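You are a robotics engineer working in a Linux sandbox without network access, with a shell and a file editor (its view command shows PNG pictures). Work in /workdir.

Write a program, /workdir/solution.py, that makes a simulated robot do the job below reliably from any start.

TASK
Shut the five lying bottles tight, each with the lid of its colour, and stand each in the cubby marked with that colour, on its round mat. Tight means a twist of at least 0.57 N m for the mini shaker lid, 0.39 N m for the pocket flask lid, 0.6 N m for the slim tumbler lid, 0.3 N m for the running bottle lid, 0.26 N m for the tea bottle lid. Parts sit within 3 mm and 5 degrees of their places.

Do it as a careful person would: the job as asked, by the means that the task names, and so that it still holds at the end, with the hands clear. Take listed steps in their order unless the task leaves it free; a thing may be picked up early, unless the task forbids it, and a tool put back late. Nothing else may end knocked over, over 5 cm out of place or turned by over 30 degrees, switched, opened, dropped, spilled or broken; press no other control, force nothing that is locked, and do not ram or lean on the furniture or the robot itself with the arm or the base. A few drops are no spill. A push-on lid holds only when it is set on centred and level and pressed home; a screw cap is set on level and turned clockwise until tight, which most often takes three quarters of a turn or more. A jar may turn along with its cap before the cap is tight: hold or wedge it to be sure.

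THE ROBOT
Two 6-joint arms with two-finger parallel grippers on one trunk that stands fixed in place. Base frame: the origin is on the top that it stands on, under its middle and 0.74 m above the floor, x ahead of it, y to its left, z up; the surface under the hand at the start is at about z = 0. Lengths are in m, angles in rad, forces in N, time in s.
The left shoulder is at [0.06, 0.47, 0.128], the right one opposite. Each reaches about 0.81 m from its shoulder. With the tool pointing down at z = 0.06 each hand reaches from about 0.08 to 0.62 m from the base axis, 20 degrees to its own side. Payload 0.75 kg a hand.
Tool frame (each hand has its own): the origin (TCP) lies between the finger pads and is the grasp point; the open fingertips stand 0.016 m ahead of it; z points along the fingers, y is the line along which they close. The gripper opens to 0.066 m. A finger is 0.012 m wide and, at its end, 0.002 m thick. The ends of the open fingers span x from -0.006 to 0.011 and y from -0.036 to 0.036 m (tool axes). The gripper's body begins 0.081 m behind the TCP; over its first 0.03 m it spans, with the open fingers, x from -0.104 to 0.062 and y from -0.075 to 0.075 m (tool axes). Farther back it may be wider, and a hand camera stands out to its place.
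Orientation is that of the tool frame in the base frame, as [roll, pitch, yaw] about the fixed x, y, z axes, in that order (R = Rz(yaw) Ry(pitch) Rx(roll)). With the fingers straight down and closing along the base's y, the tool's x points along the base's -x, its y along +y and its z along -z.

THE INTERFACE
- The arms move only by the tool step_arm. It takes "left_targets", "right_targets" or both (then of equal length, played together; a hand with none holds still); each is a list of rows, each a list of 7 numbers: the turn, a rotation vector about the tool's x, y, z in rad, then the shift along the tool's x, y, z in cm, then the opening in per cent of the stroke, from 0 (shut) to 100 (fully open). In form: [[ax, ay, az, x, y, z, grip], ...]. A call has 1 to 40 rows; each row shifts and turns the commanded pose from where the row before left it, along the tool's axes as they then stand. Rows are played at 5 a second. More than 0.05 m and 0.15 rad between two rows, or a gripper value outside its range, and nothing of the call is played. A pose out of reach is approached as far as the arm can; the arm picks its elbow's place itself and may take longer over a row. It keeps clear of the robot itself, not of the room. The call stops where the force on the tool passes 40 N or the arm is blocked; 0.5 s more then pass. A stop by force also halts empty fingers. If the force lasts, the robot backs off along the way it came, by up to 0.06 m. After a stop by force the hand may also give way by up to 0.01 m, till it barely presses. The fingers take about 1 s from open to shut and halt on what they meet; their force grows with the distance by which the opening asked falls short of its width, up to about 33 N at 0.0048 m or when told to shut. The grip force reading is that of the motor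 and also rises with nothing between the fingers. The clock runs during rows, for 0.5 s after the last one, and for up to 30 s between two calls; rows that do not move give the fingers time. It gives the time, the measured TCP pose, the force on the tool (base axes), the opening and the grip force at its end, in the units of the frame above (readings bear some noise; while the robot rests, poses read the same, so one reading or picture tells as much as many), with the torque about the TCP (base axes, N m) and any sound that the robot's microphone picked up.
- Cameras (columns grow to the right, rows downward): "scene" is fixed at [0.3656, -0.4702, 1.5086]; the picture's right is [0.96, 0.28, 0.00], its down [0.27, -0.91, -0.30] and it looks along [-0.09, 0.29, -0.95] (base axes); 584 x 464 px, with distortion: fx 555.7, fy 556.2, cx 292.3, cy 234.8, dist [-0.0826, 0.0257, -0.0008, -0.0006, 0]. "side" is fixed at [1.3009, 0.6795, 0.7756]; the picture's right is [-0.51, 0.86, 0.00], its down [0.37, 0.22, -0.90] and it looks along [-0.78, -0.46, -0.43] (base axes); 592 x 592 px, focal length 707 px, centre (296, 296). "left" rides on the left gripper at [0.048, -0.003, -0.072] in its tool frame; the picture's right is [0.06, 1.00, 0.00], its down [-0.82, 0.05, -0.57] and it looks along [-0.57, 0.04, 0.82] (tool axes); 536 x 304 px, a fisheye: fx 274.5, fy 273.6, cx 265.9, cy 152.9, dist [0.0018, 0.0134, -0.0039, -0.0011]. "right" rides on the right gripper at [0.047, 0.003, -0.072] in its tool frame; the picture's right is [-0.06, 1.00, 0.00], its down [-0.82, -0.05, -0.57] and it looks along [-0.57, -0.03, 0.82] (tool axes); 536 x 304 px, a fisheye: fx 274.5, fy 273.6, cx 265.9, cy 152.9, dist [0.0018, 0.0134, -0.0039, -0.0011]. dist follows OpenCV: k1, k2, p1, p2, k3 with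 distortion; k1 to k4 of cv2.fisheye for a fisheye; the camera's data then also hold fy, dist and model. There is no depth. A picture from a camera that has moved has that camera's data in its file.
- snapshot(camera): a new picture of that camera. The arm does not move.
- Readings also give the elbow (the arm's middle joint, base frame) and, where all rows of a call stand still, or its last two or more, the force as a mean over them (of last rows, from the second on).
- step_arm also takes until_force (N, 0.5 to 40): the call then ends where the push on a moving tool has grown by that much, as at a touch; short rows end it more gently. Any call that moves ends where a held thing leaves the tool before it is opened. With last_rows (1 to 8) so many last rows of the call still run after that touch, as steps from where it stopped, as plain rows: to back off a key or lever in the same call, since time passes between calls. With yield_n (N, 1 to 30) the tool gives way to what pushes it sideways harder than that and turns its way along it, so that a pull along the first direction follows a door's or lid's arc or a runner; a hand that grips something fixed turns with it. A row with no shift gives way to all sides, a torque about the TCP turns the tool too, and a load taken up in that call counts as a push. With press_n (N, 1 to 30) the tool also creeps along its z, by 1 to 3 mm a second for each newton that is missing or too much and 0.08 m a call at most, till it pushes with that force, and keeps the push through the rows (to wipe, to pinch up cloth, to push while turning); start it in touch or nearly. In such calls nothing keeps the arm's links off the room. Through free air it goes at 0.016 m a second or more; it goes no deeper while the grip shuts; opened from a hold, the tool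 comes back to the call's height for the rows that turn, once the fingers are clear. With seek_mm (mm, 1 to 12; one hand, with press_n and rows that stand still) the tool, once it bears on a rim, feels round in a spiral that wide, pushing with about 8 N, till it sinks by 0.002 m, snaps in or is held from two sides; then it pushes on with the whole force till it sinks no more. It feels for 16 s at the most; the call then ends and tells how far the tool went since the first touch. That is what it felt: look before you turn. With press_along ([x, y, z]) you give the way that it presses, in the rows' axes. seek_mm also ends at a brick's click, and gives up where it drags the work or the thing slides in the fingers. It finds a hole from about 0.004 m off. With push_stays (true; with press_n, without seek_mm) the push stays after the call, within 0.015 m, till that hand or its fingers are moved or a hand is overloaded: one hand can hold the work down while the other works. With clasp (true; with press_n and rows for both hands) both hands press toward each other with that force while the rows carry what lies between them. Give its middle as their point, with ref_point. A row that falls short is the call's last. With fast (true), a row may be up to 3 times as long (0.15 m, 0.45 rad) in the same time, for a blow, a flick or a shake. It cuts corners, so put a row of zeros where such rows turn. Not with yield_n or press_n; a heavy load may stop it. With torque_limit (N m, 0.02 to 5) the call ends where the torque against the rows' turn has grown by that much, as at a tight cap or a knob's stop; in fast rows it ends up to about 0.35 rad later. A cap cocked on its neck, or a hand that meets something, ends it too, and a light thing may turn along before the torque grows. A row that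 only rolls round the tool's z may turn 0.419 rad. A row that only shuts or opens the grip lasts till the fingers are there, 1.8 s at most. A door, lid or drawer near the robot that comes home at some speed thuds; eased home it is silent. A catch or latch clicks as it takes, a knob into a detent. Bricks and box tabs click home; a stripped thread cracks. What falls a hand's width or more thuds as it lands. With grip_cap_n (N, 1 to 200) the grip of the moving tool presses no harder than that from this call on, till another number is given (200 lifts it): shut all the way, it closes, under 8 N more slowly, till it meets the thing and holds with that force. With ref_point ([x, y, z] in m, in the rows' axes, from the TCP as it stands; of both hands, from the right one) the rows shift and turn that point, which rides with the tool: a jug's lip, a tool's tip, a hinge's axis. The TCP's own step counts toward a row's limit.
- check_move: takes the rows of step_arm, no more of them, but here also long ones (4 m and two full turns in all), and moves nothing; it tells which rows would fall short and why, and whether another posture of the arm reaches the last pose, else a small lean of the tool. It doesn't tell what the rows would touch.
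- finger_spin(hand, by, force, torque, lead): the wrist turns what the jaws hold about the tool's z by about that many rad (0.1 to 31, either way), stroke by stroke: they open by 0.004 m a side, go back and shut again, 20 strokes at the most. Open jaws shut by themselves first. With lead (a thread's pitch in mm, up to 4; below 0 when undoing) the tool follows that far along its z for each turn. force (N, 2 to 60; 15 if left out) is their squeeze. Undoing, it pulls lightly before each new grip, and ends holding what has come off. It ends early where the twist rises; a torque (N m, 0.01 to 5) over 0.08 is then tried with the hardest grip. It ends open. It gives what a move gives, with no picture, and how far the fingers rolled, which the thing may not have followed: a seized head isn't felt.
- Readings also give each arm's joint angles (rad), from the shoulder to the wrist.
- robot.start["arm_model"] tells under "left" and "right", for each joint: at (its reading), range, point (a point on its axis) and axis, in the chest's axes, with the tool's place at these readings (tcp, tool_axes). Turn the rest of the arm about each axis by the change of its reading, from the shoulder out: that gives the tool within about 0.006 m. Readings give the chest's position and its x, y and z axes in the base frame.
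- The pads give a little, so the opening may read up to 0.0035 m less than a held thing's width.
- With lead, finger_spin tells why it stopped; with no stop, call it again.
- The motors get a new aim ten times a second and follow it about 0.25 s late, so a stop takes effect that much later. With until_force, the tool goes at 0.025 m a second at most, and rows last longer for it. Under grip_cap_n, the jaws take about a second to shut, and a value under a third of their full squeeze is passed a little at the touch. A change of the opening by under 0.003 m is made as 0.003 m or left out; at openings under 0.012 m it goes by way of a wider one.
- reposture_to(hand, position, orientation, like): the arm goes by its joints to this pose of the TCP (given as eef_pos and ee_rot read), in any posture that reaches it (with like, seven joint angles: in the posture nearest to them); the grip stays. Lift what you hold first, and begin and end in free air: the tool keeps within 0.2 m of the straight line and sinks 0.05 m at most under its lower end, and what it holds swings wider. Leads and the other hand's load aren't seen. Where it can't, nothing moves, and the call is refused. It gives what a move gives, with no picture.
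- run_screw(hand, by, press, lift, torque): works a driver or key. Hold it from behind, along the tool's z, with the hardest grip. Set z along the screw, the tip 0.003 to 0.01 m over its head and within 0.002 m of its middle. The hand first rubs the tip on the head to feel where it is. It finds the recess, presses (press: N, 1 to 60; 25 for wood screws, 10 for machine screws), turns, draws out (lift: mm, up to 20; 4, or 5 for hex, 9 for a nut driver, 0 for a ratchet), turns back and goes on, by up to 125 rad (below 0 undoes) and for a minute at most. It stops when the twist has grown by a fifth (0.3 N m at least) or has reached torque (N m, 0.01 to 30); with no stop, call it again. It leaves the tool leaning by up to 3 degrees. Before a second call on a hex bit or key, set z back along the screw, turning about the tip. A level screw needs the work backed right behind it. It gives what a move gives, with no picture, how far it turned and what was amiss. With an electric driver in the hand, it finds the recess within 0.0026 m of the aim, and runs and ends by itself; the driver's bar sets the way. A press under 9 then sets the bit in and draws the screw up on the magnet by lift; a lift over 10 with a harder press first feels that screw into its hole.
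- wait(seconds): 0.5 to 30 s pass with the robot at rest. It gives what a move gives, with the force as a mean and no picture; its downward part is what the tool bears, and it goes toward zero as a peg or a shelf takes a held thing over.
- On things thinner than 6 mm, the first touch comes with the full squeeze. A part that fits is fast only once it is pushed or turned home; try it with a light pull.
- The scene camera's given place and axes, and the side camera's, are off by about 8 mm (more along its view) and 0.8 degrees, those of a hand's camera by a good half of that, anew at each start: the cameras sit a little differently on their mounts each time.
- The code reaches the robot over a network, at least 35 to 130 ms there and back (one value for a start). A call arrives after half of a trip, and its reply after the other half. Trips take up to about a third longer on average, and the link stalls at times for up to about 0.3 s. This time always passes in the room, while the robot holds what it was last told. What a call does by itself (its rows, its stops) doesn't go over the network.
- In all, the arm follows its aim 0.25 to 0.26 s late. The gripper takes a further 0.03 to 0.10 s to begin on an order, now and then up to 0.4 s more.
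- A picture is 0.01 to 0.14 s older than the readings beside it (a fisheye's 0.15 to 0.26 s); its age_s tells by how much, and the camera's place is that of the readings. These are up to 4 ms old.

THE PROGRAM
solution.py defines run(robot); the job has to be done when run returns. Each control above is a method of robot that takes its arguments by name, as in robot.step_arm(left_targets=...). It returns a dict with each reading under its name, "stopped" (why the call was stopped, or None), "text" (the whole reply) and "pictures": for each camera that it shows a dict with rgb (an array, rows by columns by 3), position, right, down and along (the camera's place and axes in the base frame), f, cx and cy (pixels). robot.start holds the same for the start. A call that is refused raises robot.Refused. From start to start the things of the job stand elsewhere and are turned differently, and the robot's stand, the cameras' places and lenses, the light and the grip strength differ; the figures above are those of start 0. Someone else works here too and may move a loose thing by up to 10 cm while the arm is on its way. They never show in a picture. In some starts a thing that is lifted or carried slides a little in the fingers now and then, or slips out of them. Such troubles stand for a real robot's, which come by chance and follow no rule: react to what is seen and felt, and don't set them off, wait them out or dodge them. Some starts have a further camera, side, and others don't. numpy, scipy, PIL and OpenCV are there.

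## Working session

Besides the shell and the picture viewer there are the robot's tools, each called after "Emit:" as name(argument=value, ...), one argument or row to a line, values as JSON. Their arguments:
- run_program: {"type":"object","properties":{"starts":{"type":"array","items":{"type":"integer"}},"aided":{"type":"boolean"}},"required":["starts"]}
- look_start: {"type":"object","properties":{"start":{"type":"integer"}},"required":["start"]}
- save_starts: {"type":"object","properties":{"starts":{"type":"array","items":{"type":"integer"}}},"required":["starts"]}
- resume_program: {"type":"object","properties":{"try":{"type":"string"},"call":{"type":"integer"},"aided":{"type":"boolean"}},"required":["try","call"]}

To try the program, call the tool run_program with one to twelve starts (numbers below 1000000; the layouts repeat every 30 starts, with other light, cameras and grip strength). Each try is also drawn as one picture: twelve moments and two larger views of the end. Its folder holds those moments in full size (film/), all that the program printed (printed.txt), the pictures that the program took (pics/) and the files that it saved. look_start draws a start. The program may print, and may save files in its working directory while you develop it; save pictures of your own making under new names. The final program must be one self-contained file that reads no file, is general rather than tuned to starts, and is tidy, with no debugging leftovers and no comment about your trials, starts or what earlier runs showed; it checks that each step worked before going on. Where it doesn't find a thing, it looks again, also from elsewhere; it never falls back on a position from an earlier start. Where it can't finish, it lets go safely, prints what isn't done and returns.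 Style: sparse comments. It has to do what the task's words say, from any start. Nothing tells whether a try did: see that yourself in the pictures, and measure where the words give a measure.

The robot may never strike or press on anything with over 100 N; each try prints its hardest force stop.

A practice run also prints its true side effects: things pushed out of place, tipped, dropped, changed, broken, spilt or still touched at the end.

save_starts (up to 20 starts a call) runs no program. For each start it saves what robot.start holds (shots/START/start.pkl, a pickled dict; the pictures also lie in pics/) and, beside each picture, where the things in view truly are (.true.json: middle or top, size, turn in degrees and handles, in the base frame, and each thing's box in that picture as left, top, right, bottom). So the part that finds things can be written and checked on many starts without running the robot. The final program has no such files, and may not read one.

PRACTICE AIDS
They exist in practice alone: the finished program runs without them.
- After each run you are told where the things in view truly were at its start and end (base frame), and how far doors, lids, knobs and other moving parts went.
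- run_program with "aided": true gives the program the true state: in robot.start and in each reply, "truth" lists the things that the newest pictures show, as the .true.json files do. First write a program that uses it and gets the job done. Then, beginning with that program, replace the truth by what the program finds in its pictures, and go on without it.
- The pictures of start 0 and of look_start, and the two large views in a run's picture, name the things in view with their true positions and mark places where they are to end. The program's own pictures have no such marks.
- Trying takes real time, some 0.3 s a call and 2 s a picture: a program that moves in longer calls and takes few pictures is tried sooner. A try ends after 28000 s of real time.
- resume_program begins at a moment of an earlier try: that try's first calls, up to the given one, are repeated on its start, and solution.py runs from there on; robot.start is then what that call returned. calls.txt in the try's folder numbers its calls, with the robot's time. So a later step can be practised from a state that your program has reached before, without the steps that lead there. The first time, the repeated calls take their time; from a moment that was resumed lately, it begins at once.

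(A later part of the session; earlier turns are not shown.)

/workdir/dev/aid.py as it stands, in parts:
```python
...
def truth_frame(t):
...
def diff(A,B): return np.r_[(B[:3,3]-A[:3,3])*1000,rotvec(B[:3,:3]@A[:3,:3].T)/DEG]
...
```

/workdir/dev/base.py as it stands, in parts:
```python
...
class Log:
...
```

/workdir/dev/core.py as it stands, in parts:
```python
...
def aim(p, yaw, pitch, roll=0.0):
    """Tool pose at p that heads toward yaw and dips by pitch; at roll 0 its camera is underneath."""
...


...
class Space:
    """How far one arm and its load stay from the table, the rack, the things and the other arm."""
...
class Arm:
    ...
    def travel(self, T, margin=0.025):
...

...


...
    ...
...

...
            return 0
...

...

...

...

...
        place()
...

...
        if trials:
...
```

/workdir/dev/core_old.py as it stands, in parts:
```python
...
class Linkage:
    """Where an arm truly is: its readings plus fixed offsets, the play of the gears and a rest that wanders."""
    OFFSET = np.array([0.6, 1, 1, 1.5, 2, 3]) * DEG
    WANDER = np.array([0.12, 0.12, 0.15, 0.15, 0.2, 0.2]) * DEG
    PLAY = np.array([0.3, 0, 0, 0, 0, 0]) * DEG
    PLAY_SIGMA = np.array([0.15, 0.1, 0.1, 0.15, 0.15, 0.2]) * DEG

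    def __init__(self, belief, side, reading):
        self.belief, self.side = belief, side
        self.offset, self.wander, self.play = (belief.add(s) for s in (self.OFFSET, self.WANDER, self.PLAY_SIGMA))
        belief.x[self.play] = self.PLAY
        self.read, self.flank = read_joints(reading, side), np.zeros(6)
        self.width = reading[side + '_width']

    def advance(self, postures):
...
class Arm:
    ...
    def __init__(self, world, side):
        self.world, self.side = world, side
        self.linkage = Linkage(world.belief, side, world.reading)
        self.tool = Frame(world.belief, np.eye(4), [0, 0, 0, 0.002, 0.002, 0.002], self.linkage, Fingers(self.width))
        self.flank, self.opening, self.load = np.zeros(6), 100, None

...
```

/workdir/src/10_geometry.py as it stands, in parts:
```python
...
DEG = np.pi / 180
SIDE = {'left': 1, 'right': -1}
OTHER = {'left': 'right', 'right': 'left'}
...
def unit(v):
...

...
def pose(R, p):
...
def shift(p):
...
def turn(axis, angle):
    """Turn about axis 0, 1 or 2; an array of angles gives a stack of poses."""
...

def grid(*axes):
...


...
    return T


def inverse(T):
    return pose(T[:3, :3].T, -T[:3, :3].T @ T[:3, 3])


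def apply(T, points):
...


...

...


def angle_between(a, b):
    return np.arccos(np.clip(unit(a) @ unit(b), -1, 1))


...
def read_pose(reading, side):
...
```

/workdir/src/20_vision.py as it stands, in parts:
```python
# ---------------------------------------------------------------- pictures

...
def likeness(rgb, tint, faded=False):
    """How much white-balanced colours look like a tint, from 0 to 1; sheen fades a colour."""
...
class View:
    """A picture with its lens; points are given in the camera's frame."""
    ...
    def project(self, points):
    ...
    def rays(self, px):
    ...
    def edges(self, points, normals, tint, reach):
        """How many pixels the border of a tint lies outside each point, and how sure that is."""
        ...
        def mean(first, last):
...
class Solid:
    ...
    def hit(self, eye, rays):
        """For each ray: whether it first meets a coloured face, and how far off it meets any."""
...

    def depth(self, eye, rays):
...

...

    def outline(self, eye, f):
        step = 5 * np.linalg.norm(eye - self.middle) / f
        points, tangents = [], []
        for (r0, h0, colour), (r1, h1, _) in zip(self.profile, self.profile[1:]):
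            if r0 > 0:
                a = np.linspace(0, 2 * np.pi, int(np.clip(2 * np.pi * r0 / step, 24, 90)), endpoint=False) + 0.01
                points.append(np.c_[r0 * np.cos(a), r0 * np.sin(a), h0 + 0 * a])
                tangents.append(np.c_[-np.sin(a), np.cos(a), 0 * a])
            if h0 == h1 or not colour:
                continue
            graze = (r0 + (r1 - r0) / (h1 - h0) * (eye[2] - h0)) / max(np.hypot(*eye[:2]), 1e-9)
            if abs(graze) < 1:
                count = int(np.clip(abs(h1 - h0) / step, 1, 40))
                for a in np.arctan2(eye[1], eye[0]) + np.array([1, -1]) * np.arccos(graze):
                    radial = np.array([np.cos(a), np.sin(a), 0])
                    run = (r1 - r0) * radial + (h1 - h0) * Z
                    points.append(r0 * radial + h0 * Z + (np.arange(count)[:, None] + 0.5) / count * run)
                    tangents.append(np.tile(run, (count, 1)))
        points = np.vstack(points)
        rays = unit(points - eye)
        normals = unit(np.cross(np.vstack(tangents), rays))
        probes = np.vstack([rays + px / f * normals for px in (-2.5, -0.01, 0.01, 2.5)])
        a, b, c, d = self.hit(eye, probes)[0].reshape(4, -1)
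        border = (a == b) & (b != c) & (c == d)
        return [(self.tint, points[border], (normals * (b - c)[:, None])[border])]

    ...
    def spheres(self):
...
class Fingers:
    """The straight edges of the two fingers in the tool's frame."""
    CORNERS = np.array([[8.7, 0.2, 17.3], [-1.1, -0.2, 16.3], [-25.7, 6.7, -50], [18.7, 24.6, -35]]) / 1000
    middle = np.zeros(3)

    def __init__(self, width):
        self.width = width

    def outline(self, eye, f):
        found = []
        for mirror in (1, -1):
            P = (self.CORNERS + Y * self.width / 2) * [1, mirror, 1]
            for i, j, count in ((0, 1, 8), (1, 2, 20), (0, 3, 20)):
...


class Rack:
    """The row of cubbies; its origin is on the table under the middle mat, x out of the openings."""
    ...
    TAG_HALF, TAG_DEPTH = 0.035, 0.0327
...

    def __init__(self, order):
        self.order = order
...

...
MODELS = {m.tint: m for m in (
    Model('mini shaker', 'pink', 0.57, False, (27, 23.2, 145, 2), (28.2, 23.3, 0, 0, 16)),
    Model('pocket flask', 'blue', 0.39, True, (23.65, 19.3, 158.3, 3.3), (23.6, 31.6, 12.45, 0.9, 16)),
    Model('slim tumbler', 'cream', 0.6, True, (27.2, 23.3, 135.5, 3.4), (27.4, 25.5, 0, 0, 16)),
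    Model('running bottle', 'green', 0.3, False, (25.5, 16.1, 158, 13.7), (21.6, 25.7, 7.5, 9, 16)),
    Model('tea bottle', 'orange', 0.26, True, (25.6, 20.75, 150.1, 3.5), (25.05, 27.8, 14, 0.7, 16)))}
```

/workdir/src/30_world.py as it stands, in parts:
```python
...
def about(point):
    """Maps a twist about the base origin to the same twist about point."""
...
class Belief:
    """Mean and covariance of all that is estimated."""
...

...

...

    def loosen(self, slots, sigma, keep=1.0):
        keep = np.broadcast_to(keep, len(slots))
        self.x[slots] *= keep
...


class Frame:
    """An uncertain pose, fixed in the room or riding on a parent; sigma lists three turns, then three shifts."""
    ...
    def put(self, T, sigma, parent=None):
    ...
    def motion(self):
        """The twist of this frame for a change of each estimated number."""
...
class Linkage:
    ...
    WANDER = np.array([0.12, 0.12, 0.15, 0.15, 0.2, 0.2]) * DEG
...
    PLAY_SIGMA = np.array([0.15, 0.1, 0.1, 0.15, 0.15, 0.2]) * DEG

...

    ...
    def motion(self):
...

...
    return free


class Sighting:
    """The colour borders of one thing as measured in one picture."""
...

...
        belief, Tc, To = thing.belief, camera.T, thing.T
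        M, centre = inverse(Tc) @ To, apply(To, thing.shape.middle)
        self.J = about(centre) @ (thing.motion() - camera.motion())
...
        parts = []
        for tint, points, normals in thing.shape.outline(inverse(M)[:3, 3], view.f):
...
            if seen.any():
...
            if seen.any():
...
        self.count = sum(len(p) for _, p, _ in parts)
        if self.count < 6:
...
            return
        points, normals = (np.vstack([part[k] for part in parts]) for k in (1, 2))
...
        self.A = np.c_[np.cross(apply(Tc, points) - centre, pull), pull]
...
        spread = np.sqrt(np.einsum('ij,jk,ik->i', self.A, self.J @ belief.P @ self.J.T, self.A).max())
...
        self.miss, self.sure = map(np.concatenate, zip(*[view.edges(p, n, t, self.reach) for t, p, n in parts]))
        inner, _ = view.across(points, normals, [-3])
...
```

```bash
cd /workdir
python3 - <<'E'
s=open('src/20_vision.py').read()
s=s.replace('''    def outline(self, eye, f):
        step = 5 * np.linalg.norm(eye - self.middle) / f
''','''    def depth(self, eye, rays):
        near = np.linalg.norm(np.cross(self.middle - eye, rays), axis=1) < np.hypot(self.radius, self.height / 2)
        depth = np.full(len(rays), np.inf)
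        if near.any():
            depth[near] = self.hit(eye, rays[near])[1]
        return depth

    def filling(self):
        """Points well inside the coloured part."""
        painted = self.profile[:-1, 2] * np.diff(self.profile[:, 1]) > 0.011
        low, high = self.profile[:-1][painted, 1].min() + 0.004, self.profile[1:][painted, 1].max() - 0.004
        h, a = grid(np.linspace(low, high, 2 + int((high - low) / 0.02)), np.arange(8) * np.pi / 4)
        r = 0.75 * np.interp(h, self.profile[1:-1, 1], self.profile[1:-1, 0])
        return np.c_[r * np.cos(a), r * np.sin(a), h]

    def outline(self, eye, f):
        step = 5 * np.linalg.norm(eye - self.middle) / f
''')
s=s.replace('''    middle = np.zeros(3)

    def __init__(self, order):''','''    middle, tint = np.zeros(3), 'wood'

    def __init__(self, order):''')
s=s.replace(", 18))",", 16))")
s=s.replace("(26.4, 22.9, 145, 2)","(27, 23.2, 145, 2)")
open('src/20_vision.py','w').write(s)

s=open('src/10_geometry.py').read()
s=s.replace('''def inverse(T):''','''def grid(*axes):
    return np.stack(np.meshgrid(*axes, indexing='ij'), -1).reshape(-1, len(axes)).T


def placed(x, y, z, yaw=0.0):
    """Level poses; arrays give a stack of them."""
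    x, y, z, yaw = np.broadcast_arrays(x, y, z, yaw)
    T = turn(2, yaw)
    T[..., :3, 3] = np.stack([x, y, z], -1)
    return T


def inverse(T):''')
s=s.replace('''def apply(T, points):
    return np.asarray(points) @ T[:3, :3].T + T[:3, 3]
''','''def apply(T, points):
    moved = np.asarray(points) @ np.swapaxes(T[..., :3, :3], -1, -2)
    return moved + (T[..., None, :3, 3] if np.ndim(points) > 1 else T[..., :3, 3])
''')
s=s.replace('''def angle_between(a, b):''','''def bearing(v):
    return np.arctan2(v[1], v[0])


def angle_between(a, b):''')
open('src/10_geometry.py','w').write(s)

s=open('src/30_world.py').read()
s=s.replace("PLAY = np.array([0.3, 0, 0, 0, 0, 0]) * DEG","PLAY = np.array([0.17, 0, 0, 0, 0, 0]) * DEG")
s=s.replace("        self.width = reading[side + '_width']\n","")
i=s.index('class Sighting:')
s=s[:i]+'''def unhidden(eye, points, scenery, tint=None):
    """Which points no thing hides from eye; a thing of the given tint also spoils those that it lies behind."""
    free, distance = np.ones(len(points), bool), np.linalg.norm(points - eye, axis=1)
    for T, shape in scenery:
        depth = shape.depth(apply(inverse(T), eye), unit(points - eye) @ T[:3, :3])
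        free &= np.isinf(depth) if shape.tint == tint else depth > distance - 0.002
    return free


class Sighting:
    """The colour borders of one thing as measured in one picture."""
    MISFIT = np.array([0.15 * DEG] * 3 + [0.00025] * 3)

    def __init__(self, view, camera, thing, scenery, reach=None):
        belief, Tc, To = thing.belief, camera.T, thing.T
        M, centre = inverse(Tc) @ To, apply(To, thing.shape.middle)
        self.J = about(centre) @ (thing.motion() - camera.motion())
        scenery = [(other.T, other.shape) for other in scenery if other is not thing]
        parts = []
        for tint, points, normals in thing.shape.outline(inverse(M)[:3, 3], view.f):
            seen = view.inside(view.project(apply(M, points)))
            if seen.any():
                seen[seen] = unhidden(Tc[:3, 3], apply(To, points[seen]), scenery, tint)
            if seen.any():
                parts.append((tint, apply(M, points[seen]), normals[seen] @ M[:3, :3].T))
        self.count = sum(len(p) for _, p, _ in parts)
        if self.count < 6:
            self.count = self.support = self.against = 0
            return
        points, normals = (np.vstack([part[k] for part in parts]) for k in (1, 2))
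        zoom = view.f / np.linalg.norm(points, axis=1, keepdims=True)
        pull = normals @ Tc[:3, :3].T * zoom
        self.A = np.c_[np.cross(apply(Tc, points) - centre, pull), pull]
        self.noise = np.hypot(0.5, 0.0003 * np.median(zoom))
        self.least = 8 * np.sqrt(0.5 * self.noise)
        spread = np.sqrt(np.einsum('ij,jk,ik->i', self.A, self.J @ belief.P @ self.J.T, self.A).max())
        self.reach = float(np.clip(3 * spread + 2 if reach is None else reach, self.least, 45))
        self.miss, self.sure = map(np.concatenate, zip(*[view.edges(p, n, t, self.reach) for t, p, n in parts]))
        inner, _ = view.across(points, normals, [-3])
        self.support = self.sure @ (np.abs(self.miss) < 2.4 * self.noise)
        self.against = (likeness(inner[:, 0], 'grey') @ (self.sure < 0.3)
                        + self.sure @ (np.abs(self.miss) > 3.5 * self.noise))
        self.pixels = view.project(points)

    def information(self, change, scale):
        scale = max(scale, 1.5 * self.noise)
        weight = self.sure / (1 + ((self.miss - self.A @ (self.J @ change)) / scale) ** 2) / (scale / 1.5) ** 2
        A = np.c_[self.A, self.miss]
        swell = weight @ A  # all borders may be seen too far out or in together
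        N = A.T @ (weight[:, None] * A) - np.outer(swell, swell) / (weight.sum() + self.noise ** -2)
        N = np.linalg.solve(np.eye(6) + N[:6, :6] * self.MISFIT ** 2, N[:6])
        return self.J.T @ N[:, :6] @ self.J, self.J.T @ N[:, 6]


def fit(view, camera, things, scenery=()):
    """Moves the belief till the things' outlines match the picture; gives the sightings."""
    belief = camera.belief
    prior, P = belief.x.copy(), belief.P
    sightings = {t: s for t in things for s in [Sighting(view, camera, t, scenery)] if s.count}
    settled = 0
    while sightings and settled < 2:
        settled += all(s.reach < 1.1 * s.least for s in sightings.values())
        change = np.zeros(len(prior))
        for share in (0.5, 0.25, 0.15):
            H, g = map(sum, zip(*[s.information(change, share * s.reach) for s in sightings.values()]))
            P = np.linalg.solve(np.eye(len(prior)) + belief.P @ H, belief.P)
            change = prior + P @ (g + H @ (belief.x - prior)) - belief.x
        belief.x = belief.x + change
        sightings = {t: s for t, old in sightings.items()
                     for s in [Sighting(view, camera, t, scenery, 0.6 * old.reach)] if s.count}
    belief.P = (P + P.T) / 2
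    return sightings


'''
s=s.replace('''    def loosen(self, slots, sigma, keep=1.0):''','''    def copy(self):
        return self.x.copy(), self.P.copy()

    def restore(self, copy):
        self.x, self.P = (a.copy() for a in copy)

    def loosen(self, slots, sigma, keep=1.0):''')
open('src/30_world.py','w').write(s)
E
cat > src/50_scene.py <<'E'


# ---------------------------------------------------------------- finding and following things

UPRIGHT, LYING, OVERTURNED = 0, np.pi / 2, np.pi  # how far the axis of a resting thing leans


def resting(shape, lean, x, y, yaw, floor=0.0):
    """Poses of a thing at rest with its middle over x, y; its top points toward yaw when it lies."""
    height = shape.radius if lean == LYING else shape.height / 2
    return placed(x, y, floor + height, yaw) @ turn(1, lean) @ shift(-shape.middle)


class Thing(Frame):
    def __init__(self, belief, model, shape):
        super().__init__(belief, np.eye(4), np.zeros(6), shape=shape)
        self.model, self.found = model, False

    @property
    def middle(self):
        return apply(self.T, self.shape.middle)

    @property
    def lean(self):
        return (UPRIGHT, LYING, OVERTURNED)[int(round(angle_between(self.T[:3, 2], Z) / LYING))]

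    def rest_at(self, T, sigma):
        lying = abs(T[2, 2]) < 0.5
        self.put(T, [0, 0, lying * sigma / self.shape.height * 2, sigma, sigma, 0])
        self.found = True


class World:
    TABLE = np.arange(0.1, 0.54, 0.006), np.arange(-0.7, 0.7, 0.006)

    def __init__(self, robot):
        self.robot, self.reading, self.belief = robot, robot.start, Belief()
        self.arms = {side: Arm(self, side) for side in SIDE}
        self.bottles = {tint: Thing(self.belief, m, m.bottle) for tint, m in MODELS.items()}
        self.lids = {tint: Thing(self.belief, m, m.lid) for tint, m in MODELS.items()}
        self.rack = Frame(self.belief, np.eye(4), np.zeros(6), shape=Rack([]))
        self.cameras, self.views = {}, {name: View(picture) for name, picture in robot.start['pictures'].items()}
        for name, view in self.views.items():
            if name in SIDE:
                tool, mount = self.arms[name].tool, inverse(read_pose(self.reading, name)) @ view.stated
                self.cameras[name] = Frame(self.belief, mount, [0.3 * DEG] * 3 + [0.005] * 3, tool)
                fit(view, self.cameras[name], [tool])
            else:
                self.cameras[name] = Frame(self.belief, view.stated, [0.6 * DEG] * 3 + [0.008] * 3)

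    @property
    def wanted(self):
        return [*self.bottles.values(), *self.lids.values()]

    @property
    def things(self):
        return [thing for thing in self.wanted if thing.found]

    def space(self, arm, ignore=(), load=None, width=None):
        things = [(t.T, t.shape) for t in self.things if t is not arm.load and t not in ignore]
        load = load or arm.load and (arm.load.local, arm.load.shape)
        return Space(arm.side, width or arm.width, self.rack, things, self.arms[OTHER[arm.side]].spheres(), load)

    def snapshot(self, name):
        picture = self.robot.snapshot(camera=name)['pictures'][name]
        self.views[name] = View(picture, self.views[name].white)

    def colours(self, name, points):
        """What the newest picture shows at these points; black outside it."""
        view = self.views[name]
        px = view.project(apply(inverse(self.cameras[name].T), points.reshape(-1, 3)))
        inside = view.inside(px)
        px = np.where(inside[:, None], px, 0).round().astype(int)
        return (view.image[px[:, 1], px[:, 0]] * inside[:, None]).reshape(points.shape)

    def find_rack(self, name):
        """Looks for the top board with its five tags, and reads their order."""
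        along, across = grid([0.008, 0.027], np.linspace(-0.028, 0.028, 3))
        tags = np.array([np.c_[along, across + k * Rack.PITCH, along * 0 + Rack.TOP] for k in range(-2, 3)])
        along, across = grid([-0.048, -0.008], np.linspace(-0.318, 0.318, 16))
        board = np.c_[along, across, along * 0 + Rack.TOP]
        x, y, yaw = grid(np.arange(0.08, 0.36, 0.007), np.arange(-0.2, 0.2, 0.008), np.arange(-12, 13, 3) * DEG)
        poses = placed(x, y, 0, yaw)
        colours = self.colours(name, apply(poses, board))
        wooden = (likeness(colours, 'wood') - likeness(colours, 'grey')).mean(1)
        likely = np.argsort(-wooden)[:3000]
        colours = self.colours(name, apply(poses[likely], tags.reshape(-1, 3)))
        tinted = np.array([likeness(colours, tint).reshape(-1, 5, 6).mean(2) for tint in MODELS])
        orders = np.array(list(itertools.permutations(range(5))))
        match = tinted[orders, :, range(5)].mean(1) + wooden[likely]
        order, best = np.unravel_index(match.argmax(), match.shape)
        if (tinted[orders[order], best, range(5)] > 0.4).sum() < 2:
            return 0
        self.rack.shape = Rack([list(MODELS)[k] for k in orders[order]])
        self.rack.put(poses[likely[best]], [0, 0, 2 * DEG, 0.02, 0.02, 0])
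        return (tinted[orders[order], best, range(5)] > 0.4).sum()

    def guesses(self, name, thing, leans):
        """Resting poses in which the thing would cover patches of its colour."""
        shape, eye = thing.shape, self.cameras[name].T[:3, 3]
        scenery = [(t.T, t.shape) for t in (self.rack, *self.things) if t is not thing]

        def cover(poses, filling):
            points = apply(poses, filling)
            colours = self.colours(name, points)
            tinted = likeness(colours, shape.tint)
            tinted[tinted > 0] *= unhidden(eye, points[tinted > 0], scenery, shape.tint)
            return (tinted - likeness(colours, 'grey') / 2).mean(1)

        x, y = grid(*self.TABLE)
        room = self.rack.shape.distance(apply(inverse(self.rack.T), np.c_[x, y, 0 * x + 0.03]))
        x, y = x[room > 0.015], y[room > 0.015]
        floor = Rack.FLOOR * (self.rack.shape.distance(apply(inverse(self.rack.T), np.c_[x, y, 0 * x + 0.005])) < 0)
        ring = 0.017 * turn(2, np.arange(8) * np.pi / 4)[:, :3, 0]
        for lean in leans:
            middles = apply(resting(shape, lean, x, y, 0, floor), shape.middle)
            likely = np.argsort(-cover(placed(*middles.T), ring))[:300]
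            k, yaw = grid(likely, np.arange(0, 2 * np.pi, 7.5 * DEG) if lean == LYING else [0.0])
            k = k.astype(int)
            poses = resting(shape, lean, x[k], y[k], yaw, floor[k])
            scores = cover(poses, shape.filling())
            best = scores.argmax()
            if scores[best] > 0.3:
                yield poses[best]
                if lean == LYING:
                    yield poses[np.where(np.cos(yaw - yaw[best]) < -0.95, scores, -1).argmax()]

    def trial(self, name, thing, place):
        """Fits one thing after place() has set it somewhere, and undoes both; gives the sighting and the pose."""
        saved, rest, parent, found = self.belief.copy(), thing.rest, thing.parent, thing.found
        place()
        seen = fit(self.views[name], self.cameras[name], [thing], [self.rack, *self.things]).get(thing)
        T, thing.rest, thing.parent, thing.found = thing.T, rest, parent, found
        self.belief.restore(saved)
        return seen, T

    def find(self, name, thing):
        """Searches the newest picture for a thing that rests on the table."""
        trials = [self.trial(name, thing, lambda T=T: thing.rest_at(T, 0.005))
                  for T in self.guesses(name, thing, (UPRIGHT, LYING))]
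        trials = [((s.support - s.against) / s.count, T) for s, T in trials
                  if s and s.support > max(9, 0.3 * s.count, 2 * s.against)]
        if trials:
            thing.rest_at(max(trials, key=lambda trial: trial[0])[1], 0.02)
        return bool(trials)
E
sed -i 's/Frame(world.belief, np.eye(4), \[0, 0, 0, 0.002, 0.002, 0.002\]/Frame(world.belief, np.eye(4), [0, 0, 0, 0.0003, 0.0003, 0.0015]/' src/40_motion.py
python3 dev/build.py; cat dev/cam0.py; cat > dev/d1.py <<'E'
from core import *
import pickle,json,time,sys
from aid import truth_frame,diff
class R: pass
for s in (map(int,sys.argv[1].split(',')) if len(sys.argv)>1 else range(40)):
    r=R(); r.start=pickle.load(open('/workdir/shots/%d/start.pkl'%s,'rb')); t0=time.time()
    tr={t['name']:t for c in ('side','scene') for t in json.load(open('/workdir/shots/%d/pics/000_%s.true.json'%(s,c)))['things']}
    w=World(r); n=w.find_rack('scene'); S=fit(w.views['scene'],w.cameras['scene'],[w.rack]); x=S[w.rack]; out=[]; E=[]
    for t in w.wanted:
        nm=t.model.name+' lid'*int(t.shape.height<.05); ok=w.find('scene',t)
        if not ok: out.append(nm+' MISSING'); continue
        sh,T=truth_frame(tr[nm]); d=t.middle-apply(T,sh.middle); a=angle_between(T[:3,2],t.T[:3,2])/DEG; E.append((nm,d,a))
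    med=np.median([e[1] for e in E],0)
    out+=['%s %.0fmm %.0fdeg'%(nm,np.linalg.norm(d-med)*1000,a) for nm,d,a in E if np.linalg.norm(d-med)>.009 or a>5]
    print(s,n,''.join(o[0] for o in w.rack.shape.order),(w.rack.T[:2,3]-med[:2]).round(3),'%d/%d'%(x.support,x.against),'%.1fs'%(time.time()-t0),out,flush=True)
E
cd dev; OMP_NUM_THREADS=1 python3 d1.py
```

```text
import numpy as np, json, pickle, glob, cv2
from scipy.spatial.transform import Rotation as Rot
def load(s):
    d=pickle.load(open(f'/workdir/shots/{s}/start.pkl','rb'))
    T={c:{t['name']:t for t in json.load(open(f'/workdir/shots/{s}/pics/000_{c}.true.json'))['things']} for c in d['pictures']}
    return d,T
def camRT(p):
    return np.array([p['right'],p['down'],p['along']]).T, np.array(p['position'])
def proj(p,X,R=None,t=None):
    if R is None: R,t=camRT(p)
    Y=(np.asarray(X)-t)@R
    k=p.get('dist',np.zeros(5)); f=p['f']; fy=p.get('fy',f)
    if p.get('model')=='fisheye':
        r=np.hypot(Y[...,0],Y[...,1])+1e-12; th=np.arctan2(r,Y[...,2]); t2=th*th
        s=th*(1+t2*(k[0]+t2*(k[1]+t2*(k[2]+t2*k[3]))))/r
        x,y=Y[...,0]*s,Y[...,1]*s
    else:
        x,y=Y[...,0]/Y[...,2],Y[...,1]/Y[...,2]; r2=x*x+y*y; g=1+r2*(k[0]+r2*(k[1]+r2*k[4]))
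        x,y=x*g+2*k[2]*x*y+k[3]*(r2+2*x*x), y*g+k[2]*(r2+2*y*y)+2*k[3]*x*y
    return np.stack([f*x+p['cx'],fy*y+p['cy']],-1)
0 5 bgopc [0.21 0.05] 185/2 9.7s ['pocket flask 17mm 179deg']
1 5 bgopc [0.21 0.  ] 228/1 9.5s ['pocket flask lid MISSING', 'mini shaker 465mm 90deg', 'pocket flask 16mm 180deg', 'mini shaker lid 460mm 0deg']
2 5 bgopc [ 0.22 -0.  ] 302/3 11.4s ['mini shaker lid MISSING', 'tea bottle lid MISSING', 'pocket flask 14mm 180deg', 'tea bottle 14mm 179deg', 'pocket flask lid 217mm 90deg']
3 5 bgopc [0.22 0.  ] 346/1 11.5s ['mini shaker lid MISSING', 'pocket flask lid MISSING', 'pocket flask 10mm 1deg', 'slim tumbler 12mm 179deg', 'running bottle 11mm 2deg', 'slim tumbler lid 12mm 0deg', 'running bottle lid 147mm 90deg', 'tea bottle lid 307mm 90deg']
4 5 bgopc [0.22 0.05] 117/4 8.3s ['pocket flask lid MISSING', 'mini shaker 10mm 1deg', 'tea bottle 12mm 1deg']
5 5 bgopc [0.21 0.  ] 256/6 10.2s ['tea bottle 528mm 90deg', 'tea bottle lid 523mm 0deg']
6 5 bgopc [0.17 0.  ] 267/7 10.3s ['running bottle lid MISSING', 'mini shaker 458mm 90deg', 'pocket flask 15mm 180deg', 'mini shaker lid 465mm 0deg', 'tea bottle lid 263mm 90deg']
7 5 bgopc [ 0.16 -0.  ] 261/5 9.3s ['tea bottle 520mm 90deg', 'tea bottle lid 519mm 90deg']
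8 5 bgopc [ 0.21 -0.  ] 300/1 9.8s ['pocket flask 18mm 180deg', 'tea bottle 520mm 90deg', 'tea bottle lid 522mm 90deg']
9 5 bgopc [0.23 0.05] 131/4 7.3s ['running bottle MISSING', 'pocket flask lid MISSING']
10 5 bgopc [0.21 0.  ] 227/6 9.0s ['pocket flask lid MISSING', 'slim tumbler 15mm 180deg']
11 5 bgopc [0.22 0.05] 165/0 8.3s []
12 5 bgopc [0.21 0.  ] 270/3 9.1s ['pocket flask lid MISSING']
13 5 bgopc [0.21 0.  ] 181/0 8.8s ['pocket flask lid MISSING', 'pocket flask 12mm 180deg', 'tea bottle 15mm 180deg']
14 5 bgopc [ 0.16 -0.  ] 264/5 10.5s []
15 5 bgopc [ 0.17 -0.  ] 128/1 8.8s ['pocket flask lid 394mm 90deg']
16 5 bgopc [0.22 0.  ] 148/0 8.7s ['pocket flask lid MISSING', 'pocket flask 10mm 0deg', 'slim tumbler 10mm 1deg']
17 5 bgopc [0.21 0.05] 238/1 9.0s ['pocket flask 17mm 179deg', 'tea bottle 15mm 180deg']
18 5 bgopc [0.24 0.  ] 141/2 8.4s []
19 5 bgopc [ 0.21 -0.  ] 304/1 9.8s ['mini shaker 456mm 90deg', 'mini shaker lid 466mm 0deg']
20 5 bgopc [ 0.17 -0.01] 106/7 8.0s ['pocket flask lid MISSING', 'running bottle 11mm 1deg']
21 5 bgopc [0.22 0.05] 212/5 8.2s ['tea bottle lid MISSING']
22 5 bgopc [ 0.17 -0.  ] 156/0 8.5s []
23 5 bgopc [ 0.22 -0.  ] 273/1 10.2s ['mini shaker 457mm 90deg', 'slim tumbler 12mm 180deg', 'mini shaker lid 466mm 0deg']
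24 5 bgopc [0.22 0.  ] 301/4 11.1s ['mini shaker lid MISSING', 'running bottle lid MISSING', 'pocket flask lid 209mm 0deg', 'tea bottle lid 268mm 90deg']
25 5 bgopc [0.21 0.  ] 178/0 8.6s ['pocket flask lid MISSING', 'mini shaker 9mm 1deg']
26 5 bgopc [0.22 0.05] 327/7 11.6s ['mini shaker lid MISSING', 'running bottle lid MISSING', 'tea bottle lid MISSING', 'slim tumbler 12mm 180deg', 'tea bottle 14mm 179deg', 'pocket flask lid 183mm 90deg']
27 4 bgopc [0.21 0.05] 217/7 7.9s ['mini shaker 10mm 2deg', 'tea bottle 9mm 179deg', 'tea bottle lid 322mm 90deg']
28 5 bgopc [ 0.22 -0.  ] 190/0 7.7s ['mini shaker 16mm 1deg', 'slim tumbler 10mm 2deg', 'tea bottle 2mm 179deg']
29 5 bgopc [0.21 0.  ] 108/3 8.9s ['pocket flask lid 399mm 90deg', 'tea bottle lid 11mm 90deg']
30 5 bgopc [0.22 0.05] 145/5 8.6s []
31 5 bgopc [0.21 0.  ] 254/1 9.6s ['tea bottle 521mm 90deg', 'tea bottle lid 522mm 90deg']
32 5 bgopc [0.21 0.  ] 297/1 11.1s ['mini shaker lid MISSING', 'pocket flask lid MISSING', 'running bottle lid MISSING', 'tea bottle lid MISSING']
33 5 bgopc [0.21 0.  ] 282/4 9.4s ['slim tumbler 15mm 179deg', 'pocket flask lid 216mm 90deg']
34 5 bgopc [0.21 0.05] 268/1 10.0s ['pocket flask lid 210mm 90deg']
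35 5 bgopc [0.22 0.  ] 293/1 10.6s ['mini shaker lid MISSING', 'pocket flask 12mm 180deg', 'slim tumbler 12mm 179deg', 'tea bottle lid 309mm 90deg']
36 5 bgopc [0.17 0.  ] 116/7 8.6s ['pocket flask lid MISSING', 'tea bottle 16mm 178deg']
37 5 bgopc [ 0.16 -0.  ] 97/1 8.5s []
38 5 bgopc [ 0.21 -0.  ] 362/2 11.0s ['mini shaker lid MISSING', 'pocket flask lid MISSING', 'tea bottle lid MISSING', 'mini shaker 11mm 1deg', 'slim tumbler 12mm 179deg', 'slim tumbler lid 16mm 90deg']
39 5 bgopc [0.22 0.05] 318/2 11.2s ['mini shaker lid MISSING', 'pocket flask lid MISSING', 'running bottle lid MISSING', 'mini shaker 10mm 0deg', 'slim tumbler 13mm 179deg', 'tea bottle 11mm 179deg', 'slim tumbler lid 16mm 90deg', 'tea bottle lid 307mm 90deg']
```

```bash
cd /workdir; cat > solution.py <<'E'
import sys; sys.path.insert(0,'/workdir/dev')
from core import *
from base import Log
def run(robot):
    robot=Log(robot); w=World(robot); w.find_rack('scene'); fit(w.views['scene'],w.cameras['scene'],[w.rack])
    for h in SIDE: w.arms[h].travel(aim([.27,.55*SIDE[h],.28],0,90*DEG))
    robot.snapshot(camera='scene')
    for h in SIDE:
        a=w.arms[h]; s=SIDE[h]
        for T in (aim([.38,.37*s,.22],0,105*DEG),aim([.38,.12*s,.23],-60*s*DEG,90*DEG,-1.2*s)):
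            a.travel(T); robot.snapshot(camera=h)
        a.travel(aim([.27,.55*s,.28],0,90*DEG))
E
```

```text
(no output)
```

Emit:
run_program(
  starts=[1,2,3,4,6,9,13,17,20,26,28,39],
  aided=true,
)

```text
start 1: the program ran to its end; ended at 27 s after 13 calls; force stops 0; side effects: none; picture: runs/016_start1/film.png
truly, at the start (base frame, m): mini shaker middle [0.433, -0.413, 0.028], turned 99.0 degrees; pocket flask middle [0.381, 0.29, 0.024], turned 93.0 degrees; slim tumbler middle [0.412, -0.194, 0.027], turned 94.0 degrees; running bottle middle [0.301, 0.434, 0.027], turned 109.0 degrees; tea bottle middle [0.377, -0.298, 0.026], turned 89.0 degrees; mini shaker lid middle [0.393, 0.043, 0.015], turned 102.0 degrees; pocket flask lid middle [0.389, -0.118, 0.016], turned 95.0 degrees; slim tumbler lid middle [0.385, 0.137, 0.014], turned 91.0 degrees; running bottle lid middle [0.478, 0.022, 0.018], turned 106.0 degrees; tea bottle lid middle [0.426, 0.221, 0.014], turned 90.0 degrees
truly, at the end (base frame, m): mini shaker middle [0.433, -0.413, 0.028], turned 99.0 degrees; pocket flask middle [0.381, 0.29, 0.024], turned 93.0 degrees; slim tumbler middle [0.412, -0.194, 0.027], turned 94.0 degrees; running bottle middle [0.301, 0.434, 0.027], turned 109.0 degrees; tea bottle middle [0.377, -0.298, 0.026], turned 89.0 degrees; mini shaker lid middle [0.393, 0.043, 0.015], turned 102.0 degrees; pocket flask lid middle [0.389, -0.118, 0.016], turned 95.0 degrees; slim tumbler lid middle [0.385, 0.137, 0.014], turned 91.0 degrees; running bottle lid middle [0.478, 0.022, 0.018], turned 106.0 degrees; tea bottle lid middle [0.426, 0.221, 0.014], turned 90.0 degrees

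start 2: the program ran to its end; ended at 25 s after 13 calls; force stops 0; side effects: none; picture: runs/016_start2/film.png
truly, at the start (base frame, m): mini shaker middle [0.336, -0.409, 0.028], turned 77.0 degrees; pocket flask middle [0.43, 0.309, 0.024], turned 84.0 degrees; slim tumbler middle [0.353, -0.227, 0.027], turned 84.0 degrees; running bottle middle [0.379, 0.4, 0.027], turned 95.0 degrees; tea bottle middle [0.371, -0.306, 0.026], turned 88.0 degrees; mini shaker lid middle [0.469, 0.028, 0.015], turned 80.0 degrees; pocket flask lid middle [0.375, -0.095, 0.016], turned 86.0 degrees; slim tumbler lid middle [0.38, 0.104, 0.014], turned 81.0 degrees; running bottle lid middle [0.451, -0.042, 0.018], turned 92.0 degrees; tea bottle lid middle [0.429, 0.211, 0.014], turned 89.0 degrees
truly, at the end (base frame, m): mini shaker middle [0.336, -0.409, 0.028], turned 77.0 degrees; pocket flask middle [0.43, 0.309, 0.024], turned 84.0 degrees; slim tumbler middle [0.353, -0.227, 0.027], turned 84.0 degrees; running bottle middle [0.379, 0.4, 0.027], turned 95.0 degrees; tea bottle middle [0.371, -0.306, 0.026], turned 88.0 degrees; mini shaker lid middle [0.469, 0.028, 0.015], turned 80.0 degrees; pocket flask lid middle [0.375, -0.095, 0.016], turned 86.0 degrees; slim tumbler lid middle [0.38, 0.104, 0.014], turned 81.0 degrees; running bottle lid middle [0.451, -0.042, 0.018], turned 92.0 degrees; tea bottle lid middle [0.429, 0.211, 0.014], turned 89.0 degrees

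start 3: the program ran to its end; ended at 26 s after 13 calls; force stops 0; side effects: none; picture: runs/016_start3/film.png
truly, at the start (base frame, m): mini shaker middle [0.305, -0.413, 0.028], turned 81.0 degrees; pocket flask middle [0.41, 0.28, 0.024], turned 91.0 degrees; slim tumbler middle [0.395, -0.211, 0.027], turned 96.0 degrees; running bottle middle [0.289, 0.399, 0.027], turned 95.0 degrees; tea bottle middle [0.389, -0.31, 0.026], turned 84.0 degrees; mini shaker lid middle [0.412, 0.032, 0.015], turned 84.0 degrees; pocket flask lid middle [0.408, -0.128, 0.016], turned 93.0 degrees; slim tumbler lid middle [0.352, 0.119, 0.014], turned 93.0 degrees; running bottle lid middle [0.361, -0.043, 0.018], turned 92.0 degrees; tea bottle lid middle [0.482, 0.202, 0.014], turned 85.0 degrees
truly, at the end (base frame, m): mini shaker middle [0.305, -0.413, 0.028], turned 81.0 degrees; pocket flask middle [0.41, 0.28, 0.024], turned 91.0 degrees; slim tumbler middle [0.395, -0.211, 0.027], turned 96.0 degrees; running bottle middle [0.289, 0.399, 0.027], turned 95.0 degrees; tea bottle middle [0.389, -0.31, 0.026], turned 84.0 degrees; mini shaker lid middle [0.412, 0.032, 0.015], turned 84.0 degrees; pocket flask lid middle [0.408, -0.128, 0.016], turned 93.0 degrees; slim tumbler lid middle [0.352, 0.119, 0.014], turned 93.0 degrees; running bottle lid middle [0.361, -0.043, 0.018], turned 92.0 degrees; tea bottle lid middle [0.482, 0.202, 0.014], turned 85.0 degrees

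start 4: the program ran to its end; ended at 25 s after 13 calls; force stops 0; side effects: none; picture: runs/016_start4/film.png
truly, at the start (base frame, m): mini shaker middle [0.383, -0.379, 0.028], turned 82.0 degrees; pocket flask middle [0.387, 0.357, 0.024], turned 90.0 degrees; slim tumbler middle [0.371, -0.183, 0.027], turned 86.0 degrees; running bottle middle [0.405, 0.519, 0.027], turned 81.0 degrees; tea bottle middle [0.375, -0.275, 0.026], turned 85.0 degrees; mini shaker lid middle [0.483, 0.068, 0.015], turned 85.0 degrees; pocket flask lid middle [0.376, -0.051, 0.016], turned 92.0 degrees; slim tumbler lid middle [0.386, 0.149, 0.014], turned 83.0 degrees; running bottle lid middle [0.372, 0.072, 0.018], turned 78.0 degrees; tea bottle lid middle [0.462, 0.239, 0.014], turned 86.0 degrees
truly, at the end (base frame, m): mini shaker middle [0.383, -0.379, 0.028], turned 82.0 degrees; pocket flask middle [0.387, 0.357, 0.024], turned 90.0 degrees; slim tumbler middle [0.371, -0.183, 0.027], turned 86.0 degrees; running bottle middle [0.405, 0.519, 0.027], turned 81.0 degrees; tea bottle middle [0.375, -0.275, 0.026], turned 85.0 degrees; mini shaker lid middle [0.483, 0.068, 0.015], turned 85.0 degrees; pocket flask lid middle [0.376, -0.051, 0.016], turned 92.0 degrees; slim tumbler lid middle [0.386, 0.149, 0.014], turned 83.0 degrees; running bottle lid middle [0.372, 0.072, 0.018], turned 78.0 degrees; tea bottle lid middle [0.462, 0.239, 0.014], turned 86.0 degrees

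start 6: the program ran to its end; ended at 26 s after 13 calls; force stops 0; side effects: none; picture: runs/016_start6/film.png
truly, at the start (base frame, m): mini shaker middle [0.353, -0.421, 0.028], turned 88.0 degrees; pocket flask middle [0.336, 0.293, 0.024], turned 94.0 degrees; slim tumbler middle [0.313, -0.191, 0.027], turned 87.0 degrees; running bottle middle [0.32, 0.434, 0.027], turned 78.0 degrees; tea bottle middle [0.317, -0.298, 0.026], turned 92.0 degrees; mini shaker lid middle [0.4, 0.034, 0.015], turned 91.0 degrees; pocket flask lid middle [0.35, -0.115, 0.016], turned 96.0 degrees; slim tumbler lid middle [0.323, 0.141, 0.014], turned 84.0 degrees; running bottle lid middle [0.265, -0.011, 0.018], turned 75.0 degrees; tea bottle lid middle [0.339, 0.222, 0.014], turned 93.0 degrees
truly, at the end (base frame, m): mini shaker middle [0.353, -0.421, 0.028], turned 88.0 degrees; pocket flask middle [0.336, 0.293, 0.024], turned 94.0 degrees; slim tumbler middle [0.313, -0.191, 0.027], turned 87.0 degrees; running bottle middle [0.32, 0.434, 0.027], turned 78.0 degrees; tea bottle middle [0.317, -0.298, 0.026], turned 92.0 degrees; mini shaker lid middle [0.4, 0.034, 0.015], turned 91.0 degrees; pocket flask lid middle [0.35, -0.115, 0.016], turned 96.0 degrees; slim tumbler lid middle [0.323, 0.141, 0.014], turned 84.0 degrees; running bottle lid middle [0.265, -0.011, 0.018], turned 75.0 degrees; tea bottle lid middle [0.339, 0.222, 0.014], turned 93.0 degrees

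start 9: the program ran to its end; ended at 26 s after 13 calls; force stops 0; side effects: none; picture: runs/016_start9/film.png
truly, at the start (base frame, m): mini shaker middle [0.431, -0.362, 0.028], turned 93.0 degrees; pocket flask middle [0.392, 0.345, 0.024], turned 81.0 degrees; slim tumbler middle [0.429, -0.134, 0.027], turned 99.0 degrees; running bottle middle [0.329, 0.492, 0.027], turned 87.0 degrees; tea bottle middle [0.402, -0.263, 0.026], turned 87.0 degrees; mini shaker lid middle [0.439, 0.096, 0.015], turned 96.0 degrees; pocket flask lid middle [0.314, -0.055, 0.016], turned 83.0 degrees; slim tumbler lid middle [0.371, 0.193, 0.014], turned 96.0 degrees; running bottle lid middle [0.342, 0.044, 0.018], turned 84.0 degrees; tea bottle lid middle [0.474, 0.253, 0.014], turned 88.0 degrees
truly, at the end (base frame, m): mini shaker middle [0.431, -0.362, 0.028], turned 93.0 degrees; pocket flask middle [0.392, 0.345, 0.024], turned 81.0 degrees; slim tumbler middle [0.429, -0.134, 0.027], turned 99.0 degrees; running bottle middle [0.329, 0.492, 0.027], turned 87.0 degrees; tea bottle middle [0.402, -0.263, 0.026], turned 87.0 degrees; mini shaker lid middle [0.439, 0.096, 0.015], turned 96.0 degrees; pocket flask lid middle [0.314, -0.055, 0.016], turned 83.0 degrees; slim tumbler lid middle [0.371, 0.193, 0.014], turned 96.0 degrees; running bottle lid middle [0.342, 0.044, 0.018], turned 84.0 degrees; tea bottle lid middle [0.474, 0.253, 0.014], turned 88.0 degrees

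start 13: the program ran to its end; ended at 25 s after 13 calls; force stops 0; side effects: none; picture: runs/016_start13/film.png
truly, at the start (base frame, m): mini shaker middle [0.426, -0.436, 0.028], turned 88.0 degrees; pocket flask middle [0.412, 0.283, 0.024], turned 86.0 degrees; slim tumbler middle [0.412, -0.197, 0.027], turned 94.0 degrees; running bottle middle [0.299, 0.386, 0.027], turned 96.0 degrees; tea bottle middle [0.433, -0.334, 0.026], turned 91.0 degrees; mini shaker lid middle [0.477, 0.018, 0.015], turned 91.0 degrees; pocket flask lid middle [0.375, -0.123, 0.016], turned 88.0 degrees; slim tumbler lid middle [0.382, 0.133, 0.014], turned 91.0 degrees; running bottle lid middle [0.382, -0.054, 0.018], turned 93.0 degrees; tea bottle lid middle [0.468, 0.186, 0.014], turned 92.0 degrees
truly, at the end (base frame, m): mini shaker middle [0.426, -0.436, 0.028], turned 88.0 degrees; pocket flask middle [0.412, 0.283, 0.024], turned 86.0 degrees; slim tumbler middle [0.412, -0.197, 0.027], turned 94.0 degrees; running bottle middle [0.299, 0.386, 0.027], turned 96.0 degrees; tea bottle middle [0.433, -0.334, 0.026], turned 91.0 degrees; mini shaker lid middle [0.477, 0.018, 0.015], turned 91.0 degrees; pocket flask lid middle [0.375, -0.123, 0.016], turned 88.0 degrees; slim tumbler lid middle [0.382, 0.133, 0.014], turned 91.0 degrees; running bottle lid middle [0.382, -0.054, 0.018], turned 93.0 degrees; tea bottle lid middle [0.468, 0.186, 0.014], turned 92.0 degrees

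start 17: the program ran to its end; ended at 27 s after 13 calls; force stops 0; side effects: none; picture: runs/016_start17/film.png
truly, at the start (base frame, m): mini shaker middle [0.337, -0.421, 0.028], turned 90.0 degrees; pocket flask middle [0.37, 0.366, 0.024], turned 89.0 degrees; slim tumbler middle [0.442, -0.151, 0.027], turned 88.0 degrees; running bottle middle [0.328, 0.454, 0.027], turned 104.0 degrees; tea bottle middle [0.426, -0.249, 0.026], turned 100.0 degrees; mini shaker lid middle [0.368, 0.035, 0.015], turned 93.0 degrees; pocket flask lid middle [0.352, -0.042, 0.016], turned 91.0 degrees; slim tumbler lid middle [0.447, 0.181, 0.014], turned 85.0 degrees; running bottle lid middle [0.472, 0.03, 0.018], turned 101.0 degrees; tea bottle lid middle [0.373, 0.269, 0.014], turned 101.0 degrees
truly, at the end (base frame, m): mini shaker middle [0.337, -0.421, 0.028], turned 90.0 degrees; pocket flask middle [0.37, 0.366, 0.024], turned 89.0 degrees; slim tumbler middle [0.442, -0.151, 0.027], turned 88.0 degrees; running bottle middle [0.328, 0.454, 0.027], turned 104.0 degrees; tea bottle middle [0.426, -0.249, 0.026], turned 100.0 degrees; mini shaker lid middle [0.368, 0.035, 0.015], turned 93.0 degrees; pocket flask lid middle [0.352, -0.042, 0.016], turned 91.0 degrees; slim tumbler lid middle [0.447, 0.181, 0.014], turned 85.0 degrees; running bottle lid middle [0.472, 0.03, 0.018], turned 101.0 degrees; tea bottle lid middle [0.373, 0.269, 0.014], turned 101.0 degrees

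start 20: the program ran to its end; ended at 26 s after 13 calls; force stops 0; side effects: none; picture: runs/016_start20/film.png
truly, at the start (base frame, m): mini shaker middle [0.363, -0.456, 0.028], turned 100.0 degrees; pocket flask middle [0.366, 0.296, 0.024], turned 86.0 degrees; slim tumbler middle [0.322, -0.203, 0.027], turned 82.0 degrees; running bottle middle [0.318, 0.458, 0.027], turned 101.0 degrees; tea bottle middle [0.313, -0.305, 0.026], turned 95.0 degrees; mini shaker lid middle [0.32, -0.001, 0.015], turned 103.0 degrees; pocket flask lid middle [0.325, -0.11, 0.016], turned 88.0 degrees; slim tumbler lid middle [0.365, 0.127, 0.014], turned 79.0 degrees; running bottle lid middle [0.436, 0.026, 0.018], turned 98.0 degrees; tea bottle lid middle [0.308, 0.215, 0.014], turned 96.0 degrees
truly, at the end (base frame, m): mini shaker middle [0.363, -0.456, 0.028], turned 100.0 degrees; pocket flask middle [0.366, 0.296, 0.024], turned 86.0 degrees; slim tumbler middle [0.322, -0.203, 0.027], turned 82.0 degrees; running bottle middle [0.318, 0.458, 0.027], turned 101.0 degrees; tea bottle middle [0.313, -0.305, 0.026], turned 95.0 degrees; mini shaker lid middle [0.32, -0.001, 0.015], turned 103.0 degrees; pocket flask lid middle [0.325, -0.11, 0.016], turned 88.0 degrees; slim tumbler lid middle [0.365, 0.127, 0.014], turned 79.0 degrees; running bottle lid middle [0.436, 0.026, 0.018], turned 98.0 degrees; tea bottle lid middle [0.308, 0.215, 0.014], turned 96.0 degrees

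start 26: the program ran to its end; ended at 25 s after 13 calls; force stops 0; side effects: none; picture: runs/016_start26/film.png
truly, at the start (base frame, m): mini shaker middle [0.329, -0.452, 0.028], turned 88.0 degrees; pocket flask middle [0.385, 0.339, 0.024], turned 88.0 degrees; slim tumbler middle [0.443, -0.16, 0.027], turned 93.0 degrees; running bottle middle [0.366, 0.52, 0.027], turned 91.0 degrees; tea bottle middle [0.409, -0.276, 0.026], turned 89.0 degrees; mini shaker lid middle [0.378, 0.003, 0.015], turned 91.0 degrees; pocket flask lid middle [0.36, -0.068, 0.016], turned 90.0 degrees; slim tumbler lid middle [0.422, 0.172, 0.014], turned 90.0 degrees; running bottle lid middle [0.41, 0.074, 0.018], turned 88.0 degrees; tea bottle lid middle [0.463, 0.242, 0.014], turned 90.0 degrees
truly, at the end (base frame, m): mini shaker middle [0.329, -0.452, 0.028], turned 88.0 degrees; pocket flask middle [0.385, 0.339, 0.024], turned 88.0 degrees; slim tumbler middle [0.443, -0.16, 0.027], turned 93.0 degrees; running bottle middle [0.366, 0.52, 0.027], turned 91.0 degrees; tea bottle middle [0.409, -0.276, 0.026], turned 89.0 degrees; mini shaker lid middle [0.378, 0.003, 0.015], turned 91.0 degrees; pocket flask lid middle [0.36, -0.068, 0.016], turned 90.0 degrees; slim tumbler lid middle [0.422, 0.172, 0.014], turned 90.0 degrees; running bottle lid middle [0.41, 0.074, 0.018], turned 88.0 degrees; tea bottle lid middle [0.463, 0.242, 0.014], turned 90.0 degrees

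start 28: the program ran to its end; ended at 27 s after 13 calls; force stops 0; side effects: none; picture: runs/016_start28/film.png
truly, at the start (base frame, m): mini shaker middle [0.324, -0.412, 0.028], turned 81.0 degrees; pocket flask middle [0.365, 0.295, 0.024], turned 86.0 degrees; slim tumbler middle [0.408, -0.207, 0.027], turned 84.0 degrees; running bottle middle [0.355, 0.4, 0.027], turned 95.0 degrees; tea bottle middle [0.426, -0.31, 0.026], turned 91.0 degrees; mini shaker lid middle [0.431, 0.032, 0.015], turned 84.0 degrees; pocket flask lid middle [0.326, -0.111, 0.016], turned 88.0 degrees; slim tumbler lid middle [0.438, 0.124, 0.014], turned 81.0 degrees; running bottle lid middle [0.431, -0.042, 0.018], turned 92.0 degrees; tea bottle lid middle [0.46, 0.21, 0.014], turned 92.0 degrees
truly, at the end (base frame, m): mini shaker middle [0.324, -0.412, 0.028], turned 81.0 degrees; pocket flask middle [0.365, 0.295, 0.024], turned 86.0 degrees; slim tumbler middle [0.408, -0.207, 0.027], turned 84.0 degrees; running bottle middle [0.355, 0.4, 0.027], turned 95.0 degrees; tea bottle middle [0.426, -0.31, 0.026], turned 91.0 degrees; mini shaker lid middle [0.431, 0.032, 0.015], turned 84.0 degrees; pocket flask lid middle [0.326, -0.111, 0.016], turned 88.0 degrees; slim tumbler lid middle [0.438, 0.124, 0.014], turned 81.0 degrees; running bottle lid middle [0.431, -0.042, 0.018], turned 92.0 degrees; tea bottle lid middle [0.46, 0.21, 0.014], turned 92.0 degrees

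start 39: the program ran to its end; ended at 26 s after 13 calls; force stops 0; side effects: none; picture: runs/016_start39/film.png
truly, at the start (base frame, m): mini shaker middle [0.431, -0.362, 0.028], turned 93.0 degrees; pocket flask middle [0.391, 0.346, 0.024], turned 81.0 degrees; slim tumbler middle [0.429, -0.134, 0.027], turned 99.0 degrees; running bottle middle [0.329, 0.492, 0.027], turned 87.0 degrees; tea bottle middle [0.402, -0.263, 0.026], turned 87.0 degrees; mini shaker lid middle [0.439, 0.096, 0.015], turned 96.0 degrees; pocket flask lid middle [0.314, -0.055, 0.016], turned 83.0 degrees; slim tumbler lid middle [0.371, 0.193, 0.014], turned 96.0 degrees; running bottle lid middle [0.342, 0.044, 0.018], turned 84.0 degrees; tea bottle lid middle [0.474, 0.253, 0.014], turned 88.0 degrees
truly, at the end (base frame, m): mini shaker middle [0.431, -0.362, 0.028], turned 93.0 degrees; pocket flask middle [0.391, 0.346, 0.024], turned 81.0 degrees; slim tumbler middle [0.429, -0.134, 0.027], turned 99.0 degrees; running bottle middle [0.329, 0.492, 0.027], turned 87.0 degrees; tea bottle middle [0.402, -0.263, 0.026], turned 87.0 degrees; mini shaker lid middle [0.439, 0.096, 0.015], turned 96.0 degrees; pocket flask lid middle [0.314, -0.055, 0.016], turned 83.0 degrees; slim tumbler lid middle [0.371, 0.193, 0.014], turned 96.0 degrees; running bottle lid middle [0.342, 0.044, 0.018], turned 84.0 degrees; tea bottle lid middle [0.474, 0.253, 0.014], turned 88.0 degrees
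```

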